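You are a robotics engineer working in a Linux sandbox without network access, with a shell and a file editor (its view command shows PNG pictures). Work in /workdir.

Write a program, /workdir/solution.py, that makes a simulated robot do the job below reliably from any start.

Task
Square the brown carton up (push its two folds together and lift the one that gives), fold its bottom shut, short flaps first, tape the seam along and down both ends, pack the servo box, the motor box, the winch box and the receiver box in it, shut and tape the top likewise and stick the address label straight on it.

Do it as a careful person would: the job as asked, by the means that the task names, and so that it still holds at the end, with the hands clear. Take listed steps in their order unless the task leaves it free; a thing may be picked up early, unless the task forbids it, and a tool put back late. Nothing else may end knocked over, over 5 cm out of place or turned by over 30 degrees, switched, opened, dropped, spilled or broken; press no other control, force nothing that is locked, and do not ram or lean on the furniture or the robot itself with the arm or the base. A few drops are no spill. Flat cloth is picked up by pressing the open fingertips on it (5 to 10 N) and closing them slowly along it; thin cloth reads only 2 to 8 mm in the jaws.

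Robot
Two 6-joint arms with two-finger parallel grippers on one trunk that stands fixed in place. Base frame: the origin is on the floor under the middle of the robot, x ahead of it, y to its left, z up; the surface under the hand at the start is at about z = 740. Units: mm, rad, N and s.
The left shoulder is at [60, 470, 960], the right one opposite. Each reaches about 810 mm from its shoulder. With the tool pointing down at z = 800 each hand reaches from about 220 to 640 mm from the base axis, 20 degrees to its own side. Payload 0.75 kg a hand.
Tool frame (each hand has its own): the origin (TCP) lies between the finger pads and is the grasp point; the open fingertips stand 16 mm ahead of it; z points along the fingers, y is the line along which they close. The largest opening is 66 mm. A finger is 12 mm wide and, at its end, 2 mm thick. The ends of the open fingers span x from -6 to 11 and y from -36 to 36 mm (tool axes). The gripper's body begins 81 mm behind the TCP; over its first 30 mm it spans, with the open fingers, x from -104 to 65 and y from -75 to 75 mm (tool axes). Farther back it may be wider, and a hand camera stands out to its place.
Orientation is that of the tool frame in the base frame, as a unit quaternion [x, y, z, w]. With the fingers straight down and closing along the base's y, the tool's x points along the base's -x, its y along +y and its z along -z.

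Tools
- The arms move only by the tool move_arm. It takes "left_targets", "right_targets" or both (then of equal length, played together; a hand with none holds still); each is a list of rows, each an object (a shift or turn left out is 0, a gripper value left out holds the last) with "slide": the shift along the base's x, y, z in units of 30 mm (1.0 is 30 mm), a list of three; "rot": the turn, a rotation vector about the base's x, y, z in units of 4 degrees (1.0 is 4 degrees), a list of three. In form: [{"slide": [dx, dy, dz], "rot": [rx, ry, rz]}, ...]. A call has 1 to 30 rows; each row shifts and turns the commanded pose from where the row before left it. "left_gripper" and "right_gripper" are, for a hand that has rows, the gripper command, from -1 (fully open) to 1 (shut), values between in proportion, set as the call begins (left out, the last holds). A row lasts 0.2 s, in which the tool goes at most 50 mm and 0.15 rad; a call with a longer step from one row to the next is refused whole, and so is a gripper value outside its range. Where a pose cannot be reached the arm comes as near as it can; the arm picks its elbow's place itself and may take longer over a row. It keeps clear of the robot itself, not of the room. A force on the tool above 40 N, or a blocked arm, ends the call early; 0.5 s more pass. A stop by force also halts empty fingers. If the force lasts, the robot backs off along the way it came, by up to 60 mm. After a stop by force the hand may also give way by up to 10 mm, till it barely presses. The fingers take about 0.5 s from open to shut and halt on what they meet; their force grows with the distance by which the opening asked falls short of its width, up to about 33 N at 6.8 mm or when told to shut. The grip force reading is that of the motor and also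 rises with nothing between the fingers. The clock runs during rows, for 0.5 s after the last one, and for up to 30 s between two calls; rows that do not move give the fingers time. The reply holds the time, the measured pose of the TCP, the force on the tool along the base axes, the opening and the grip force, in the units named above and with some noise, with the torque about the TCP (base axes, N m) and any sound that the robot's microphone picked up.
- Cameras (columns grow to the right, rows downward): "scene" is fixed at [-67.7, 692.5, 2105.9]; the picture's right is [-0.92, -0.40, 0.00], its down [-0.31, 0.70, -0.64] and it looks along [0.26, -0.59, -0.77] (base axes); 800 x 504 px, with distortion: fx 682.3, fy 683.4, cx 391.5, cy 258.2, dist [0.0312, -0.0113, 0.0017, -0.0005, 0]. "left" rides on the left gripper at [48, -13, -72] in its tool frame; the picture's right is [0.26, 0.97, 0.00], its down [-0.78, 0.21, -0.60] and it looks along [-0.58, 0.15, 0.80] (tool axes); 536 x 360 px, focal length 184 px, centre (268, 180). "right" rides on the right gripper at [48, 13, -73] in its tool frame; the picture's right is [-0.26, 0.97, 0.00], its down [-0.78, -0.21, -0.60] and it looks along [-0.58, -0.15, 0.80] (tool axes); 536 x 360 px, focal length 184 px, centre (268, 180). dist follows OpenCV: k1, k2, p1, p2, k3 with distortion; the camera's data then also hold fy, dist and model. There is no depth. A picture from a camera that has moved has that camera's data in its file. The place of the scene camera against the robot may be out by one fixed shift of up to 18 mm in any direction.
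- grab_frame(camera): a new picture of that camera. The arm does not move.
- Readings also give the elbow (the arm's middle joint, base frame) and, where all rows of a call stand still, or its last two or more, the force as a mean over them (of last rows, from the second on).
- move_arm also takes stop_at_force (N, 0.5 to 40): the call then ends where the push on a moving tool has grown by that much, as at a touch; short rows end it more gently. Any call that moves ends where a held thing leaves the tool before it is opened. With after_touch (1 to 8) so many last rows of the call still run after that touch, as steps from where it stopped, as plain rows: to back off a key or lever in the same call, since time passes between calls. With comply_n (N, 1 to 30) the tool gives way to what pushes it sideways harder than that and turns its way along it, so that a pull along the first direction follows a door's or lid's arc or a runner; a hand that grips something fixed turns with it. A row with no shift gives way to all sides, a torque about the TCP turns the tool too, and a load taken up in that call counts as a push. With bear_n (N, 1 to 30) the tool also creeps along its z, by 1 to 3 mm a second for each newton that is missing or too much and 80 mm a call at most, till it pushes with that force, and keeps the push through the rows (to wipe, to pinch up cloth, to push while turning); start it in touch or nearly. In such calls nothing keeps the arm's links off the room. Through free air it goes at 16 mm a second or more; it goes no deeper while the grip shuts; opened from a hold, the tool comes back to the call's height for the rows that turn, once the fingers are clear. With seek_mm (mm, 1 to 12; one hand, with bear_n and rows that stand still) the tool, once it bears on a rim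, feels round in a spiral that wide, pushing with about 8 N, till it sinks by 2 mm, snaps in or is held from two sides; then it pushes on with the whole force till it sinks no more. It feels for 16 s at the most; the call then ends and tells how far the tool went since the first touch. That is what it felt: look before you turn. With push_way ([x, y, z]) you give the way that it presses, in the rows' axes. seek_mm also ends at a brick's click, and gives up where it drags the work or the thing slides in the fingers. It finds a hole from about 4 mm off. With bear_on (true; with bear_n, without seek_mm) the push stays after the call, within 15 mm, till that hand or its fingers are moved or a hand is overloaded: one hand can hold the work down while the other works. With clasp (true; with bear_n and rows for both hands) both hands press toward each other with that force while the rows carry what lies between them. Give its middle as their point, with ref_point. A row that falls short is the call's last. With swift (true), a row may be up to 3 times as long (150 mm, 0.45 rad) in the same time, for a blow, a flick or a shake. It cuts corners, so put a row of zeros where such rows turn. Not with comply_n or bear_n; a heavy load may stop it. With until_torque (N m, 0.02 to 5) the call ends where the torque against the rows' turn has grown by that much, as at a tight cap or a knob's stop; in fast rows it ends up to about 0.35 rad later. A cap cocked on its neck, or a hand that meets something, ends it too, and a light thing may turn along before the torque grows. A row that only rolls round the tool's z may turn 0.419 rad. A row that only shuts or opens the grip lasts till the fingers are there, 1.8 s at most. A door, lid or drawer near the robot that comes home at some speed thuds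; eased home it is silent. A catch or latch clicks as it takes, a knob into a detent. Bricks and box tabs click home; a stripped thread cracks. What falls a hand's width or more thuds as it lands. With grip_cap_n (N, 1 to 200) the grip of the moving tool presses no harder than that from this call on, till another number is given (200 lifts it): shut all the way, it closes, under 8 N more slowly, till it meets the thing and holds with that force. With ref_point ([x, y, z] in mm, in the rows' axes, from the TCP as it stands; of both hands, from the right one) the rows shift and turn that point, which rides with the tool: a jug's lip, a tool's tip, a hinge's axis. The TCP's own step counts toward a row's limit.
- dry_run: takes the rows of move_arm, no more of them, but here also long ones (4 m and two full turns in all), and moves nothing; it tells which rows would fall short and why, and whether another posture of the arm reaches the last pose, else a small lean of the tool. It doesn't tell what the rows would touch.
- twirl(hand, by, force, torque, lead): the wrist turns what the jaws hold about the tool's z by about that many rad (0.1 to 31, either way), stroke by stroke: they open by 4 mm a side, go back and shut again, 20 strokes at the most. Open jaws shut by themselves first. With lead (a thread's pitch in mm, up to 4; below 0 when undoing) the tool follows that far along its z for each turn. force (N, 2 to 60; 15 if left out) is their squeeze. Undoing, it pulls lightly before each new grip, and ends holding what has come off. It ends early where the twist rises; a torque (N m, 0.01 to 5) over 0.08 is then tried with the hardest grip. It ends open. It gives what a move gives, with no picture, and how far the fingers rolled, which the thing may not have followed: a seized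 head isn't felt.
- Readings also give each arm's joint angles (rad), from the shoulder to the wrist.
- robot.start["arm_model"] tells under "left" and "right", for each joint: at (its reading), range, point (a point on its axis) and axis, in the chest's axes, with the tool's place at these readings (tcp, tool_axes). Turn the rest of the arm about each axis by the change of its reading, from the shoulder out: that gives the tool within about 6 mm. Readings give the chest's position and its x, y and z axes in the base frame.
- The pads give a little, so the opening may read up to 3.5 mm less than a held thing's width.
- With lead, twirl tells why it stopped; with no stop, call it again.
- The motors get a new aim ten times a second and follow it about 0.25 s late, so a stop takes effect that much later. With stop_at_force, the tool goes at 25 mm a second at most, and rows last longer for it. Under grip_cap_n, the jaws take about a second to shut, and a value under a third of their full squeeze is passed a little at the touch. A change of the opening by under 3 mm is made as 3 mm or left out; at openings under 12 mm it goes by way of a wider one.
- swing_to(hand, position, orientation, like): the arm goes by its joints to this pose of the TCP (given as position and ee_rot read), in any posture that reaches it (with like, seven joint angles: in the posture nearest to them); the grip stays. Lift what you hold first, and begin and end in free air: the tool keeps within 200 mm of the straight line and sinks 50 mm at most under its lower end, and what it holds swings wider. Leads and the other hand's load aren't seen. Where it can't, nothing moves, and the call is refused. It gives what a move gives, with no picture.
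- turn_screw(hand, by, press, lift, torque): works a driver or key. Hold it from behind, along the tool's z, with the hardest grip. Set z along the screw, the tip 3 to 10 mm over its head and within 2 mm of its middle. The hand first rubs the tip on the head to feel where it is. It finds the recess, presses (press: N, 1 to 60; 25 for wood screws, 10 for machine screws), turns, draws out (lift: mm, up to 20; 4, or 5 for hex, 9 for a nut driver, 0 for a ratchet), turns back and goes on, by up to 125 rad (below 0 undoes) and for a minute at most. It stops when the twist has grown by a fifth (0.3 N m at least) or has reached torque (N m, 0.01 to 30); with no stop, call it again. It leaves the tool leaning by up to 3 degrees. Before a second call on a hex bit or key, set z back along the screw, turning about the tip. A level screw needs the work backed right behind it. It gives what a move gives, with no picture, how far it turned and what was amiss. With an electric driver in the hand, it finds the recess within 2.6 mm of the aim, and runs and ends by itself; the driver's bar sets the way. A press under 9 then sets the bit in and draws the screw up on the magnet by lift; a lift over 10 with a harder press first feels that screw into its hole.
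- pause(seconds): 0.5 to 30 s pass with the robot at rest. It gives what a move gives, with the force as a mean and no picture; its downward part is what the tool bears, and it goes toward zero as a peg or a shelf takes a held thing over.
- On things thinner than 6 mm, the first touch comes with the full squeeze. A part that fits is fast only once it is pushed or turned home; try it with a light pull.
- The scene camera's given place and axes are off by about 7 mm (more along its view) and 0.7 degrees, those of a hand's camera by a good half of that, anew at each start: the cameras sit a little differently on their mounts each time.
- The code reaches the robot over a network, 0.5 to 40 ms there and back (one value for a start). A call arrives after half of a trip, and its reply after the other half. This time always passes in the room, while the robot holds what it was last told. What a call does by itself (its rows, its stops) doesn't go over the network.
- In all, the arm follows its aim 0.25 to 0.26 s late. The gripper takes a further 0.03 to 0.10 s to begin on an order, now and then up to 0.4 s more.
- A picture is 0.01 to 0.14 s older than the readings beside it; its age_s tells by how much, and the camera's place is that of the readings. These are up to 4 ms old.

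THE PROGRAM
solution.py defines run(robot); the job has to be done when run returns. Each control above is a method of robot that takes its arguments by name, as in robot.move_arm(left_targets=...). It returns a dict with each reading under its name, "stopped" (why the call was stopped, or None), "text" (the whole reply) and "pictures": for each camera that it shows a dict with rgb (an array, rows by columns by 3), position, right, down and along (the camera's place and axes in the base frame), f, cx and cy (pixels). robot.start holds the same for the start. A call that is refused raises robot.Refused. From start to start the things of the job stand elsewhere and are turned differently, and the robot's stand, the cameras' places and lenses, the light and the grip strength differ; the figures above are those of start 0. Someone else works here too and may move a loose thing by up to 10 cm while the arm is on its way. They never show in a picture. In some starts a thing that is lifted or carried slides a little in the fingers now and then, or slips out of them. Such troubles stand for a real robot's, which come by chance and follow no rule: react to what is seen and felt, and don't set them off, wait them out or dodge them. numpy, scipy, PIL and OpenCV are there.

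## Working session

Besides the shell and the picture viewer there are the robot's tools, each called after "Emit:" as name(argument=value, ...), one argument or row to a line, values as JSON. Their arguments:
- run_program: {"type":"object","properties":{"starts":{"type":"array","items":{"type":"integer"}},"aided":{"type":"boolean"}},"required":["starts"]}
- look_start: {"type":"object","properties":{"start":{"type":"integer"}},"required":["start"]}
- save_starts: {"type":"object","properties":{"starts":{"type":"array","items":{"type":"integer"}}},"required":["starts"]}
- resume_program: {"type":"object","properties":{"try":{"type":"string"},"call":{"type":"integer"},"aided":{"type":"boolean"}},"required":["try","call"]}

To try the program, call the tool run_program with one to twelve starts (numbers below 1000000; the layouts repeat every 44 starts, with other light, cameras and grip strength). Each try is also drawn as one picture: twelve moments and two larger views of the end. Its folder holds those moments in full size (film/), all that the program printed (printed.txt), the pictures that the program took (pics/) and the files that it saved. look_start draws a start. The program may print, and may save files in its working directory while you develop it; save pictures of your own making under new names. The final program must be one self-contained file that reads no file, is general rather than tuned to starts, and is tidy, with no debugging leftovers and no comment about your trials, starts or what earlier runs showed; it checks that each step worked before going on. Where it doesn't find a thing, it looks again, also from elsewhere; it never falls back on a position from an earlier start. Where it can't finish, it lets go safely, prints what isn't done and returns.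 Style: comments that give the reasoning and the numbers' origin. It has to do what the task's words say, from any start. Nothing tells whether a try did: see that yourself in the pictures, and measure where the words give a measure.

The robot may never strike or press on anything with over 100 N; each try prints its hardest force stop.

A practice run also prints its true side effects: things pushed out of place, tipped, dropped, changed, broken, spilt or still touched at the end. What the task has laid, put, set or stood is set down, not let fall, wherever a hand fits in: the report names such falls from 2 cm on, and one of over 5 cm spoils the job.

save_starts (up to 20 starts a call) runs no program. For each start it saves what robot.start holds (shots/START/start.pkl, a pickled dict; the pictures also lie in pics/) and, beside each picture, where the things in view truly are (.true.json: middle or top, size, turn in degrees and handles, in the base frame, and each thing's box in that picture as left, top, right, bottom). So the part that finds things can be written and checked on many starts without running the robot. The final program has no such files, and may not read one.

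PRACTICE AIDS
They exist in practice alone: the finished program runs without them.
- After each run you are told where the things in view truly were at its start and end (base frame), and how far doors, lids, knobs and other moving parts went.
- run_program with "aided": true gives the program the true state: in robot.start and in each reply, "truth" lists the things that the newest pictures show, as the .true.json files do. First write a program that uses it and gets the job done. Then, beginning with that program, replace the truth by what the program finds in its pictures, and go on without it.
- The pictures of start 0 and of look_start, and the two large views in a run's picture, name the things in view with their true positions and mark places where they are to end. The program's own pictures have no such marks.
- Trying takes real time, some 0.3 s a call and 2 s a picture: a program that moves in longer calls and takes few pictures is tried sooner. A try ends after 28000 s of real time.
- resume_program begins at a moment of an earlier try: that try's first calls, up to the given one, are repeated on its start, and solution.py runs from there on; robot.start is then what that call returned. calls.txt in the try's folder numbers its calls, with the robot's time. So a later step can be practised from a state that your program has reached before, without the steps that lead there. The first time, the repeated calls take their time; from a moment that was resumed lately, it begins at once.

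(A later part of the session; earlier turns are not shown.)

Emit:
run_program(
  starts=[1,0,5,9],
  aided=true,
)

```text
start 1: the program ran to its end; ended at 80 s after 41 calls; force stops 0; side effects: none; picture: runs/090_start1/film.png
truly, at the start (base frame, mm): brown carton middle [395.0, -148.0, 742.0], turned -90.0 degrees; servo box middle [289.0, 159.0, 765.0], turned -96.0 degrees; brown carton inside top [350.0, -148.0, 828.0], turned -90.0 degrees; motor box middle [279.0, 59.0, 769.0], turned -96.0 degrees; winch box middle [382.0, 149.0, 767.0], turned -96.0 degrees; receiver box middle [372.0, 50.0, 761.0], turned -96.0 degrees; address label middle [519.0, 82.0, 815.0], turned -90.0 degrees; goods board middle [331.0, 104.0, 744.0], turned -96.0 degrees; brown carton back wall middle [395.0, -318.0, 752.0], turned to 178.0 degrees (shut 90.0, open 0.0); brown carton back bottom flap middle [301.0, -318.0, 752.0], turned to 0.0 degrees (shut 90.0, open 0.0); brown carton left wall middle [395.0, -113.0, 749.0], turned to 2.0 degrees (shut 90.0, open 0.0); brown carton front bottom flap middle [301.0, -148.0, 742.0], turned to 0.0 degrees (shut 90.0, open 0.0); brown carton left bottom flap middle [305.0, -113.0, 749.0], turned to 0.0 degrees (shut 90.0, open 0.0); brown carton right wall middle [395.0, -353.0, 745.0], turned to 2.0 degrees (shut 90.0, open 0.0); brown carton right bottom flap middle [305.0, -353.0, 745.0], turned to -0.0 degrees (shut 90.0, open 0.0); brown carton back top flap middle [489.0, -318.0, 752.0], turned to 0.0 degrees (shut 90.0, open 0.0)
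truly, at the end (base frame, mm): brown carton middle [395.0, -148.0, 742.0], turned -90.0 degrees; servo box middle [289.0, 159.0, 765.0], turned -96.0 degrees; brown carton inside top [350.0, -148.0, 828.0], turned -90.0 degrees; motor box middle [279.0, 59.0, 769.0], turned -96.0 degrees; winch box middle [382.0, 149.0, 767.0], turned -96.0 degrees; receiver box middle [372.0, 50.0, 761.0], turned -96.0 degrees; address label middle [519.0, 82.0, 815.0], turned -90.0 degrees; red tape gun middle [467.0, -516.0, 769.0], turned 4.0 degrees; brown carton right bottom flap middle [305.0, -353.0, 745.0], turned to -0.0 degrees (shut 90.0, open 0.0); brown carton back bottom flap middle [301.0, -318.0, 752.0], turned to 0.0 degrees (shut 90.0, open 0.0); brown carton back wall middle [395.0, -318.0, 752.0], turned to 178.0 degrees (shut 90.0, open 0.0); brown carton right top flap middle [485.0, -353.0, 745.0], turned to -0.0 degrees (shut 90.0, open 0.0); brown carton back top flap middle [489.0, -318.0, 752.0], turned to 0.0 degrees (shut 90.0, open 0.0)
truly, parts that move: brown carton back wall turns from 90 (shut) to 0 (open) degrees: 178 at the start, 178 to 178 on the way, 178 at the end; brown carton back bottom flap turns from 90 (shut) to 0 (open) degrees: 0 at the start, 0 to 0 on the way, 0 at the end; brown carton left wall turns from 90 (shut) to 0 (open) degrees: 2 at the start, 2 to 2 on the way, 2 at the end; brown carton front bottom flap turns from 90 (shut) to 0 (open) degrees: 0 at the start, 0 to 0 on the way, 0 at the end; brown carton left bottom flap turns from 90 (shut) to 0 (open) degrees: 0 at the start, 0 to 0 on the way, 0 at the end; brown carton right wall turns from 90 (shut) to 0 (open) degrees: 2 at the start, 2 to 2 on the way, 2 at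 the end; brown carton right bottom flap turns from 90 (shut) to 0 (open) degrees: -0 at the start, -0 to -0 on the way, -0 at the end; brown carton back top flap turns from 90 (shut) to 0 (open) degrees: 0 at the start, 0 to 0 on the way, 0 at the end
FAILED ValueError('operands could not be broadcast together with shapes (0,) (356,) ')

start 0: the program ran to its end; ended at 77 s after 41 calls; force stops 0; side effects: none; picture: runs/090_start0/film.png
truly, at the start (base frame, mm): brown carton middle [350.0, -270.0, 742.0], turned -95.0 degrees; servo box middle [294.0, 46.0, 765.0], turned -92.0 degrees; brown carton inside top [306.0, -266.0, 828.0], turned -95.0 degrees; motor box middle [291.0, -54.0, 769.0], turned -92.0 degrees; winch box middle [388.0, 42.0, 767.0], turned -92.0 degrees; receiver box middle [385.0, -58.0, 761.0], turned -92.0 degrees; address label middle [529.0, -4.0, 815.0], turned -90.0 degrees; brown carton back top flap middle [429.0, -447.0, 752.0], turned to 0.0 degrees (shut 90.0, open 0.0); brown carton back wall middle [335.0, -439.0, 752.0], turned to 178.0 degrees (shut 90.0, open 0.0); brown carton front top flap middle [444.0, -278.0, 742.0], turned to 0.0 degrees (shut 90.0, open 0.0); brown carton left top flap middle [443.0, -243.0, 749.0], turned to 0.0 degrees (shut 90.0, open 0.0); brown carton left wall middle [353.0, -235.0, 749.0], turned to 2.0 degrees (shut 90.0, open 0.0); goods board middle [339.0, -6.0, 744.0], turned -92.0 degrees; brown carton back bottom flap middle [242.0, -431.0, 752.0], turned to 0.0 degrees (shut 90.0, open 0.0); brown carton front bottom flap middle [257.0, -262.0, 742.0], turned to 0.0 degrees (shut 90.0, open 0.0); leaflet middle [723.0, -315.0, 873.0], turned -91.0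 degrees
truly, at the end (base frame, mm): brown carton middle [350.0, -270.0, 742.0], turned -95.0 degrees; servo box middle [294.0, 46.0, 765.0], turned -92.0 degrees; brown carton inside top [306.0, -266.0, 828.0], turned -95.0 degrees; motor box middle [291.0, -54.0, 769.0], turned -92.0 degrees; winch box middle [388.0, 42.0, 767.0], turned -92.0 degrees; receiver box middle [385.0, -58.0, 761.0], turned -92.0 degrees; address label middle [529.0, -4.0, 815.0], turned -90.0 degrees; brown carton back wall middle [335.0, -439.0, 752.0], turned to 178.0 degrees (shut 90.0, open 0.0); brown carton back top flap middle [429.0, -447.0, 752.0], turned to 0.0 degrees (shut 90.0, open 0.0); red tape gun middle [422.0, -653.0, 769.0], turned 13.0 degrees; brown carton back bottom flap middle [242.0, -431.0, 752.0], turned to 0.0 degrees (shut 90.0, open 0.0); brown carton front top flap middle [444.0, -278.0, 742.0], turned to 0.0 degrees (shut 90.0, open 0.0); brown carton front bottom flap middle [257.0, -262.0, 742.0], turned to 0.0 degrees (shut 90.0, open 0.0); brown carton left wall middle [353.0, -235.0, 749.0], turned to 2.0 degrees (shut 90.0, open 0.0); brown carton left top flap middle [443.0, -243.0, 749.0], turned to 0.0 degrees (shut 90.0, open 0.0); brown carton left bottom flap middle [264.0, -227.0, 749.0], turned to 0.0 degrees (shut 90.0, open 0.0)
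truly, parts that move: brown carton back top flap turns from 90 (shut) to 0 (open) degrees: 0 at the start, 0 to 0 on the way, 0 at the end; brown carton back wall turns from 90 (shut) to 0 (open) degrees: 178 at the start, 178 to 178 on the way, 178 at the end; brown carton front top flap turns from 90 (shut) to 0 (open) degrees: 0 at the start, 0 to 0 on the way, 0 at the end; brown carton left top flap turns from 90 (shut) to 0 (open) degrees: 0 at the start, 0 to 0 on the way, 0 at the end; brown carton left wall turns from 90 (shut) to 0 (open) degrees: 2 at the start, 2 to 2 on the way, 2 at the end; brown carton back bottom flap turns from 90 (shut) to 0 (open) degrees: 0 at the start, 0 to 0 on the way, 0 at the end; brown carton front bottom flap turns from 90 (shut) to 0 (open) degrees: 0 at the start, 0 to 0 on the way, 0 at the end; brown carton left bottom flap turns from 90 (shut) to 0 (open) degrees: 0 at the start, 0 to 0 on the way, 0 at the end
FAILED ValueError('operands could not be broadcast together with shapes (0,) (363,) ')

start 5: the program ran to its end; ended at 81 s after 41 calls; force stops 0; side effects: none; picture: runs/090_start5/film.png
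truly, at the start (base frame, mm): brown carton middle [395.0, -198.0, 742.0], turned -90.0 degrees; servo box middle [293.0, 107.0, 765.0], turned -90.0 degrees; brown carton inside top [350.0, -198.0, 828.0], turned -90.0 degrees; motor box middle [293.0, 7.0, 769.0], turned -90.0 degrees; winch box middle [387.0, 107.0, 767.0], turned -90.0 degrees; receiver box middle [387.0, 7.0, 761.0], turned -90.0 degrees; address label middle [519.0, 32.0, 815.0], turned -90.0 degrees; goods board middle [340.0, 57.0, 744.0], turned -90.0 degrees; label feeder middle [545.0, 32.0, 777.0], turned -90.0 degrees; brown carton left bottom flap middle [305.0, -163.0, 749.0], turned to 0.0 degrees (shut 90.0, open 0.0); brown carton left wall middle [395.0, -163.0, 749.0], turned to 2.0 degrees (shut 90.0, open 0.0); brown carton front bottom flap middle [301.0, -198.0, 742.0], turned to 0.0 degrees (shut 90.0, open 0.0); brown carton left top flap middle [485.0, -163.0, 749.0], turned to 0.0 degrees (shut 90.0, open 0.0); brown carton back bottom flap middle [301.0, -368.0, 752.0], turned to 0.0 degrees (shut 90.0, open 0.0); brown carton front top flap middle [489.0, -198.0, 742.0], turned to 0.0 degrees (shut 90.0, open 0.0); brown carton back wall middle [395.0, -368.0, 752.0], turned to 178.0 degrees (shut 90.0, open 0.0)
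truly, at the end (base frame, mm): brown carton middle [395.0, -198.0, 742.0], turned -90.0 degrees; servo box middle [293.0, 107.0, 765.0], turned -90.0 degrees; brown carton inside top [350.0, -198.0, 828.0], turned -90.0 degrees; motor box middle [293.0, 7.0, 769.0], turned -90.0 degrees; winch box middle [387.0, 107.0, 767.0], turned -90.0 degrees; receiver box middle [387.0, 7.0, 761.0], turned -90.0 degrees; address label middle [519.0, 32.0, 815.0], turned -90.0 degrees; red tape gun middle [415.0, -603.0, 769.0], turned 10.0 degrees; brown carton back bottom flap middle [301.0, -368.0, 752.0], turned to 0.0 degrees (shut 90.0, open 0.0); brown carton back wall middle [395.0, -368.0, 752.0], turned to 178.0 degrees (shut 90.0, open 0.0); brown carton back top flap middle [489.0, -368.0, 752.0], turned to 0.0 degrees (shut 90.0, open 0.0)
truly, parts that move: brown carton left bottom flap turns from 90 (shut) to 0 (open) degrees: 0 at the start, 0 to 0 on the way, 0 at the end; brown carton left wall turns from 90 (shut) to 0 (open) degrees: 2 at the start, 2 to 2 on the way, 2 at the end; brown carton front bottom flap turns from 90 (shut) to 0 (open) degrees: 0 at the start, 0 to 0 on the way, 0 at the end; brown carton left top flap turns from 90 (shut) to 0 (open) degrees: 0 at the start, 0 to 0 on the way, 0 at the end; brown carton back bottom flap turns from 90 (shut) to 0 (open) degrees: 0 at the start, 0 to 0 on the way, 0 at the end; brown carton front top flap turns from 90 (shut) to 0 (open) degrees: 0 at the start, 0 to 0 on the way, 0 at the end; brown carton back wall turns from 90 (shut) to 0 (open) degrees: 178 at the start, 178 to 178 on the way, 178 at the end; brown carton back top flap turns from 90 (shut) to 0 (open) degrees: 0 at the start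, 0 to 0 on the way, 0 at the end
FAILED ValueError('operands could not be broadcast together with shapes (0,) (608,) ')

start 9: the program ran to its end; ended at 82 s after 41 calls; force stops 0; side effects: none; picture: runs/090_start9/film.png
truly, at the start (base frame, mm): servo box middle [343.0, 157.0, 765.0], turned -90.0 degrees; brown carton inside top [400.0, -148.0, 828.0], turned -90.0 degrees; motor box middle [343.0, 57.0, 769.0], turned -90.0 degrees; winch box middle [437.0, 157.0, 767.0], turned -90.0 degrees; receiver box middle [437.0, 57.0, 761.0], turned -90.0 degrees; address label middle [569.0, 82.0, 815.0], turned -90.0 degrees; goods board middle [390.0, 107.0, 744.0], turned -90.0 degrees; brown carton left bottom flap middle [355.0, -113.0, 749.0], turned to 0.0 degrees (shut 90.0, open 0.0); brown carton left wall middle [445.0, -113.0, 749.0], turned to 2.0 degrees (shut 90.0, open 0.0); label feeder middle [595.0, 82.0, 777.0], turned -90.0 degrees; brown carton front bottom flap middle [351.0, -148.0, 742.0], turned to 0.0 degrees (shut 90.0, open 0.0); brown carton left top flap middle [535.0, -113.0, 749.0], turned to 0.0 degrees (shut 90.0, open 0.0); brown carton front top flap middle [539.0, -148.0, 742.0], turned to 0.0 degrees (shut 90.0, open 0.0); brown carton back bottom flap middle [351.0, -318.0, 752.0], turned to 0.0 degrees (shut 90.0, open 0.0); brown carton right bottom flap middle [355.0, -353.0, 745.0], turned to -0.0 degrees (shut 90.0, open 0.0); brown carton back wall middle [445.0, -318.0, 752.0], turned to 178.0 degrees (shut 90.0, open 0.0)
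truly, at the end (base frame, mm): brown carton middle [445.0, -148.0, 742.0], turned -90.0 degrees; servo box middle [343.0, 157.0, 765.0], turned -90.0 degrees; brown carton inside top [400.0, -148.0, 828.0], turned -90.0 degrees; motor box middle [343.0, 57.0, 769.0], turned -90.0 degrees; winch box middle [437.0, 157.0, 767.0], turned -90.0 degrees; receiver box middle [437.0, 57.0, 761.0], turned -90.0 degrees; address label middle [569.0, 82.0, 815.0], turned -90.0 degrees; red tape gun middle [465.0, -553.0, 769.0], turned 10.0 degrees; brown carton right bottom flap middle [355.0, -353.0, 745.0], turned to -0.0 degrees (shut 90.0, open 0.0); brown carton back bottom flap middle [351.0, -318.0, 752.0], turned to 0.0 degrees (shut 90.0, open 0.0); brown carton right wall middle [445.0, -353.0, 745.0], turned to 2.0 degrees (shut 90.0, open 0.0); brown carton back wall middle [445.0, -318.0, 752.0], turned to 178.0 degrees (shut 90.0, open 0.0); brown carton right top flap middle [535.0, -353.0, 745.0], turned to -0.0 degrees (shut 90.0, open 0.0); brown carton back top flap middle [539.0, -318.0, 752.0], turned to 0.0 degrees (shut 90.0, open 0.0)
truly, parts that move: brown carton left bottom flap turns from 90 (shut) to 0 (open) degrees: 0 at the start, 0 to 0 on the way, 0 at the end; brown carton left wall turns from 90 (shut) to 0 (open) degrees: 2 at the start, 2 to 2 on the way, 2 at the end; brown carton front bottom flap turns from 90 (shut) to 0 (open) degrees: 0 at the start, 0 to 0 on the way, 0 at the end; brown carton left top flap turns from 90 (shut) to 0 (open) degrees: 0 at the start, 0 to 0 on the way, 0 at the end; brown carton front top flap turns from 90 (shut) to 0 (open) degrees: 0 at the start, 0 to 0 on the way, 0 at the end; brown carton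 back bottom flap turns from 90 (shut) to 0 (open) degrees: 0 at the start, 0 to 0 on the way, 0 at the end; brown carton right bottom flap turns from 90 (shut) to 0 (open) degrees: -0 at the start, -0 to -0 on the way, -0 at the end; brown carton back wall turns from 90 (shut) to 0 (open) degrees: 178 at the start, 178 to 178 on the way, 178 at the end
FAILED ValueError('operands could not be broadcast together with shapes (0,) (103,) ')
```

```bash
cd /workdir; ls; wc -l src/*.py lib.py; ls runs | tail -8; tail -30 runs/090_start1*/log.txt
```

```text
g1.py
g2.py
lay.py
m5.py
m7.py
mock.py
mont.py
offs.pkl
old
pics
poses.pkl
runs
short.sh
shots
solution.py
src
start0
survey.pkl
v
zoom.py
    17 src/dv.py
   135 src/lib.py
   189 src/p1_geom.py
   187 src/p2_arm.py
   129 src/p3_room.py
   195 src/p4_plan.py
   330 src/p5_eye.py
   183 src/p6_things.py
   237 src/p7_know.py
   728 src/p8_steps.py
   104 src/p9_run.py
    19 src/vis0.py
  2453 total
089_start6
089_start7
089_start8
089_start9
090_start0
090_start1
090_start5
090_start9
gauge [-5,-1,0] bo[327,103,744]y-6 se[285,158,765]y-6|err[1,0,0]y-0 mo[275,58,769]y-6|err[1,0,0]y-0 wi[379,147,767]y-6|err[2,0,0]y-0 re[368,48,761]y-7|err[1,-1,0]y-1 fe[514,79,815]y-1|err[0,-2,0]y-1 ta[455,-516,769]y4|err[-7,1,0]y-0
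== 39 stage 0 square the carton up
  41 track carton sr 236/94%/1.9 l[388,-234,745] y0 W2  | err[-2,0,0] y0 W0 
Traceback (most recent call last):
  File "/workdir/src/p9_run.py", line 39, in seen_carton
    job.find('carton', (job.right, job.left))
    ~~~~~~~~^^^^^^^^^^^^^^^^^^^^^^^^^^^^^^^^^
  File "/workdir/src/p7_know.py", line 165, in find
    return self.review(views, name)
           ~~~~~~~~~~~^^^^^^^^^^^^^
  File "/workdir/src/p7_know.py", line 177, in review
    for name, match in zip(names, fit([view.frozen() for view in views], things, things[:len(names)], [2])):
                                  ~~~^^^^^^^^^^^^^^^^^^^^^^^^^^^^^^^^^^^^^^^^^^^^^^^^^^^^^^^^^^^^^^^^^^^^^
  File "/workdir/src/p5_eye.py", line 250, in fit
    J = (np.array([edge.place(*pair, camera) for pair in moved] + [edge.place(R, p, c) for c in cameras]) - place) / LITTLE
         ~~~~~~~~~~~~~~~~~~~~~~~~~~~~~~~~~~~~~~~~~~~~~~~~~~~~~~~~~~~~~~~~~~~~~~~~~~~~~~~~~~~~~~~~~~~~~~~~~^~~~~~~
ValueError: operands could not be broadcast together with shapes (0,) (356,) 

FAILED ValueError('operands could not be broadcast together with shapes (0,) (356,) ') 1 min cpu 11
```

```bash
cd /workdir; cat src/p1_geom.py src/p2_arm.py
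```

```text
from collections import Counter, namedtuple
from copy import copy
from functools import lru_cache
from itertools import product

import numpy as np
import cv2
from scipy.spatial import ConvexHull
from scipy.spatial.transform import Rotation as Rot

# ---------------------------------------------------------------- geometry

TABLE = 740.0
X, Y, Z = np.eye(3)
RAD = np.pi / 180


def vec(*a):
    return np.array(a, float)


def unit(v):
    v = np.asarray(v, float)
    return v / np.linalg.norm(v)


def rx(a):
    c, s = np.cos(a), np.sin(a)
    return np.array([[1, 0, 0], [0, c, -s], [0, s, c]])


def ry(a):
    c, s = np.cos(a), np.sin(a)
    return np.array([[c, 0, s], [0, 1, 0], [-s, 0, c]])


def rz(a):
    c, s = np.cos(a), np.sin(a)
    return np.array([[c, -s, 0], [s, c, 0], [0, 0, 1]])


def turn(w):
    return cv2.Rodrigues(np.asarray(w, float))[0]


def turn_of(R):
    return Rot.from_matrix(R).as_rotvec()


def frame(z, x=None, y=None):
    """Axes with z as given and x (or y) as near as can be to the hint."""
    z = unit(z)
    if x is not None:
        x = unit(x - z * np.dot(x, z))
        return np.column_stack([x, np.cross(z, x), z])
    y = unit(y - z * np.dot(y, z))
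    return np.column_stack([np.cross(y, z), y, z])


class Pose:
    """A rigid placement: pose @ pose composes, pose(points) carries points over."""

    def __init__(self, p=(0, 0, 0), R=None):
        self.p = np.array(p, float)
        self.R = np.eye(3) if R is None else np.array(R, float)

    def __call__(self, points):
        return np.asarray(points, float) @ self.R.T + self.p

    def __matmul__(self, other):
        return Pose(self(other.p), self.R @ other.R)

    def inv(self):
        return Pose(-self.R.T @ self.p, self.R.T)

    def local(self, points):
        return (np.asarray(points, float) - self.p) @ self.R

    def shifted(self, d):
        return Pose(self.p + d, self.R)

    def toward(self, other, t):
        return Pose(self.p + t * (other.p - self.p), turn(t * turn_of(other.R @ self.R.T)) @ self.R)

    def gap(self, other):
        return np.linalg.norm(other.p - self.p), np.linalg.norm(turn_of(other.R @ self.R.T))

    @property
    def yaw(self):
        return np.arctan2(self.R[1, 0], self.R[0, 0])


def nudge(x):
    """A small motion from three shifts in mm and three turns in degrees."""
    return Pose(x[:3], turn(x[3:6] * RAD))


def placed(point, R, at):
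    """The pose with axes R whose own point `point` lies at `at`."""
    return Pose(np.asarray(at, float) - R @ np.asarray(point, float), R)


DOWN = frame(-Z, x=-X)
TIP = vec(2, 0, 16)     # the middle between the fingertips, in the tool frame


def lean(toward, tilt, roll):
    """Tool axes: tilted from straight down toward a bearing, in degrees. Roll 0 has the camera below."""
    return rz(toward * RAD) @ ry(-tilt * RAD) @ DOWN @ rz(roll * RAD)


def leans(towards, tilts, rolls, axes=np.eye(3)):
    return [axes @ lean(*angles) for angles in product(towards, tilts, rolls)]

# ---------------------------------------------------------------- the arms' kinematics

SIDE = {'left': 1, 'right': -1}
# Links and joint ranges as in robot.start["arm_model"], without its fixed third joint.
UPPER, FORE, HAND = vec(60, 0, 300), 300.0, 200.0
Q_LOW = vec(-3.054, -1.815, 0.035, -3.054, -1.832, -3.054)
Q_HIGH = vec(3.054, 1.221, 3.106, 3.054, 2.199, 3.054)


def joint_room(q):
    return min((q - Q_LOW).min(), (Q_HIGH - q).min())


class Links:
    """How an arm's six joint angles place its tool; the left arm mirrors the right."""

    def __init__(self, hand, error=Pose()):
        self.hand, self.side = hand, SIDE[hand]
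        self.shoulder = Pose((60, 470 * self.side, 960)) @ error

    def chain(self, q):
        """Tool pose, elbow and wrist."""
        m = -self.side
        R = self.shoulder.R @ rz(m * q[0]) @ ry(q[1])
        elbow = self.shoulder.p + R @ UPPER
        R = R @ ry(q[2])
        wrist = elbow + R[:, 2] * FORE
        R = R @ rz(m * q[3]) @ ry(q[4]) @ rz(m * q[5])
        return Pose(wrist + R[:, 2] * HAND, R), elbow, wrist

    def forward(self, q):
        return self.chain(q)[0]

    def slack(self, pose):
        """By how many mm the arm is short of full stretch at a tool pose."""
        return np.linalg.norm(UPPER) + FORE - np.linalg.norm(pose.p - pose.R[:, 2] * HAND - self.shoulder.p)

    def inverse(self, pose):
        """Both wrist postures for a tool pose."""
        m = -self.side
        d = self.shoulder.local(pose.p - pose.R[:, 2] * HAND)
        upper, r = np.linalg.norm(UPPER), np.linalg.norm(d)
        bend = np.arccos(np.clip((r * r - upper ** 2 - FORE ** 2) / (2 * upper * FORE), -1, 1))
        crank = np.arctan2(UPPER[0], UPPER[2])
        yaw = np.arctan2(d[1], d[0])
        q2 = (np.arctan2(np.hypot(d[0], d[1]), d[2]) - crank
              - np.arctan2(FORE * np.sin(bend), upper + FORE * np.cos(bend)))
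        M = (self.shoulder.R @ rz(yaw) @ ry(q2 + bend + crank)).T @ pose.R
        return [vec(m * yaw, q2, bend + crank, m * np.arctan2(s * M[1, 2], s * M[0, 2]),
                    s * np.arccos(np.clip(M[2, 2], -1, 1)), m * np.arctan2(s * M[2, 1], -s * M[2, 0]))
                for s in (1, -1)]

    def follow(self, pose, near):
        """The posture for a pose that lies next to `near`, with the rolls unwrapped."""
        both = [near + (q - near + np.pi) % (2 * np.pi) - np.pi for q in self.inverse(pose)]
        return min(both, key=lambda q: np.abs(q - near).sum())

    def postures(self, pose):
        """The postures that reach a pose with some room to the joints' stops."""
        return [q for q in self.inverse(pose) if joint_room(q) > 0.1] if self.slack(pose) > 4 else []

    def traced(self, q, poses):
        """The postures along poses, starting next to q; None if the arm cannot follow them."""
        track = []
        for pose in poses:
            before, q = q, self.follow(pose, q)
            if self.slack(pose) < 3 or joint_room(q) < 0.06 or (track and np.abs(q - before).max() > 0.9):
                return None
            track.append(q)
        return track

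    def jacobian(self, q):
        """How the fingertips move (mm) for a radian of each joint."""
        here = self.forward(q)(TIP)
        return np.array([self.forward(q + 1e-4 * e)(TIP) - here for e in np.eye(6)]) / 1e-4

# ---------------------------------------------------------------- moving

class Trouble(Exception):
    """A step cannot be done or did not work."""


# Friction lets each joint trail its aim by about this much. The aim is led by the same amount in
# the way the joint moves; a little too small a lead converges, too large a one would hunt.
LEAD = vec(0.2, 1.0, 0.75, 0.12, 0.38, 0.15) * RAD
STIFF = vec(215, 215, 215, 80, 165, 80)      # N m a radian
OPEN = 66.0


@lru_cache(maxsize=None)
def hand_balls(width):
    """The gripper as balls (x, y, z, radius) in the tool frame, from its data and its pictures."""
    balls = []
    for s in (1, -1):
        for z, half_x, r, gap in ((14.5, 4, 1.5, 0), (8, 5, 3, 0), (-3, 7, 4.5, 1), (-14, 8, 6.5, 2),
                                  (-27, 10, 9, 3), (-42, 14, 11, 4), (-56, 17, 11, 5), (-70, 14, 11, 5)):
            balls += [(2 + x, s * (width / 2 + gap + r), z, r) for x in (-half_x, half_x)]
    balls += [(x, y, -91, 13) for x in (-12, 12) for y in np.linspace(-64, 64, 7)]       # rail
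    balls += [(52, y, -82, 15) for y in (-12, 12)]                                       # camera
    balls += [(-45, 0, -128, 14)] + [(x, y, z, 17) for x, z in ((-70, -128), (-88, -118)) for y in (-9, 9)]
    balls += [(0, 0, z, 30) for z in (-125, -160, -195)]                                 # wrist
    return np.array(balls, float)


class Arm(Links):
    def __init__(self, hand):
        super().__init__(hand)
        self.told = Links(hand)        # the arm as the robot takes it to be
        self.offset = np.zeros(6)      # true joint angle minus its reading
        self.lag = np.zeros(6)         # aim minus reading
        self.goal = None               # the true pose last asked for
        self.asked = OPEN              # the opening last asked for
        self.load = None               # balls round what it holds, in the tool frame

    def correct(self, errors):
        """Takes in the errors of its six readings (degrees) and of its shoulder's pose."""
        self.offset, self.shoulder = errors[:6] * RAD, self.told.shoulder @ nudge(errors[6:])
        return self

    def bare(self):
        """The arm as it stands now, without its load."""
        arm = copy(self)
        arm.load = None
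        return arm

    def read(self, reply):
        self.q = np.array(reply[self.hand + '_joint angles'])[[0, 1, 3, 4, 5, 6]]
        self.width = reply[self.hand + '_gripper_width']

    @property
    def joints(self):
        return self.q + self.offset

    @property
    def pose(self):
        return self.forward(self.joints)

    def balls(self, q=None):
        """Hand, load and links as balls in the base frame."""
        tool, elbow, wrist = self.chain(self.joints if q is None else q)
        own = hand_balls(round(self.width))
        own = own if self.load is None else np.vstack([own, self.load])
        t = np.linspace(0.1, 1, 7)[:, None]
        links = np.vstack([wrist + t * (elbow - wrist), elbow + t[:5] * (self.shoulder.p - elbow)])
        return np.vstack([np.column_stack([tool(own[:, :3]), own[:, 3]]), np.column_stack([links, [42.0] * len(links)])])

    def braced(self, pose, force, standing=False):
        """What to ask of the soft arm so that it is at `pose` while its tips push with `force`.

        While the arm stands, friction carries the load on its three pitch joints.
        """
        q = self.follow(pose, self.joints)
        give = self.jacobian(q) @ force / 1000 / STIFF
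        return self.forward(q + give * (vec(1, 0, 0, 1, 0, 1) if standing else 1))


class Body:
    """Both arms, commanded in true poses."""

    def __init__(self, robot):
        self.robot = robot
        self.left, self.right = self.arms = Arm('left'), Arm('right')
        self.take(robot.start)
        for arm in self.arms:
            arm.goal = arm.pose

    def take(self, reply):
        self.reply = reply
        for arm in self.arms:
            arm.read(reply)

    def other(self, arm):
        return self.right if arm is self.left else self.left

    def play(self, tracks, press=(), grips=None, rest=0, lead=True, **options):
        """Runs one pose or posture a row for each arm in `tracks`; tells why it stopped, or None.

        An arm in `press` is meant to be held back by something, so its lag is taken as real. For
        a free arm any lag beyond the friction is a drift or a load, and is made up for.
        """
        count = max(len(t) for t in tracks.values())
        for first in range(0, count, 30 - rest):
            call, aims = dict(options), {}
            for arm, track in tracks.items():
                q, lag = arm.q, arm.lag
                before = arm.told.forward(q + lag)
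                rows = []
                for k in range(first, min(first + 30 - rest, count)):
                    to = track[min(k, len(track) - 1)]
                    arm.goal = to if isinstance(to, Pose) else arm.forward(to)
                    step = (arm.follow(to, q + arm.offset) if isinstance(to, Pose) else to) - arm.offset - q
                    q = q + step
                    lag = np.clip(lag + 8 * step, -LEAD, LEAD) if lead else np.zeros(6)
                    aim = arm.told.forward(q + lag)
                    slide, rot = aim.p - before.p, turn_of(aim.R @ before.R.T)
                    # A row may go 50 mm and 0.15 rad; what is left over goes into the next one.
                    part = min(1, 49 / (np.linalg.norm(slide) + 1e-9), 0.147 / (np.linalg.norm(rot) + 1e-9))
                    before = before.toward(aim, part)
                    rows.append({'slide': (part * slide / 30).tolist(), 'rot': (part * rot / (4 * RAD)).tolist()})
                aims[arm] = arm.told.follow(before, q)
                call[arm.hand + '_targets'] = rows + [{'slide': [0, 0, 0]}] * rest
            for arm, width in (grips or {}).items():
                arm.asked = width
                call[arm.hand + '_gripper'] = float(np.clip(1 - 2 * width / OPEN, -1, 1))
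            self.take(self.robot.move_arm(**call))
            stopped = self.reply['stopped']
            for arm, aim in aims.items():
                lag = aim - arm.q
                arm.lag = np.zeros(6) if stopped else lag if arm in press else np.clip(lag, -LEAD, LEAD)
                if stopped:
                    arm.goal = arm.pose
            if stopped:
                return stopped
        return None

    def move(self, paths, step=30.0, **options):
        """Straight pieces through the given poses, the arms keeping time with each other."""
        tracks = {arm: [] for arm in paths}
        at = {arm: arm.goal if arm in options.get('press', ()) else arm.pose for arm in paths}
        for k in range(max(len(p) for p in paths.values())):
            to = {arm: path[min(k, len(path) - 1)] for arm, path in paths.items()}
            gaps = [at[arm].gap(to[arm]) for arm in paths]
            n = int(np.ceil(max(1, *[max(d / step, a / min(0.12, step / 150)) for d, a in gaps])))
            for arm in paths:
                tracks[arm] += [at[arm].toward(to[arm], (i + 1) / n) for i in range(n)]
            at = to
        return self.play(tracks, **options)

    def go(self, arm, *path, within=None, **options):
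        """Moves one arm; with `within` it then corrects till it is that near (mm)."""
        stopped = self.move({arm: path}, **options)
        for _ in range(4 if within else 0):
            d, a = arm.pose.gap(path[-1])
            if stopped or (d < within and a < within / 150):
                break
            stopped = self.move({arm: [path[-1]]})
        return stopped

    def carry(self, arm, path, within=2, **options):
        """Moves a hand that holds something."""
        if self.go(arm, *path, within=within, **options):
            raise Trouble('the %s hand was stopped or lost its hold' % arm.hand)

    def push(self, arm, path, **options):
        """Moves one arm against something that holds it back."""
        if self.move({arm: path}, press=[arm], **options):
            raise Trouble('the %s hand was stopped' % arm.hand)

    def hands(self, widths, **options):
        """Sets the openings while the arms stand still."""
        call = {}
        for arm, width in widths.items():
            if width != arm.asked or options:
                arm.asked = width
                call[arm.hand + '_targets'] = [{'slide': [0, 0, 0]}] * 3
                call[arm.hand + '_gripper'] = float(np.clip(1 - 2 * width / OPEN, -1, 1))
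        if call:
            self.take(self.robot.move_arm(**call, **options))

    def grip(self, arm, width, **options):
        self.hands({arm: width}, **options)
        return arm.width
```

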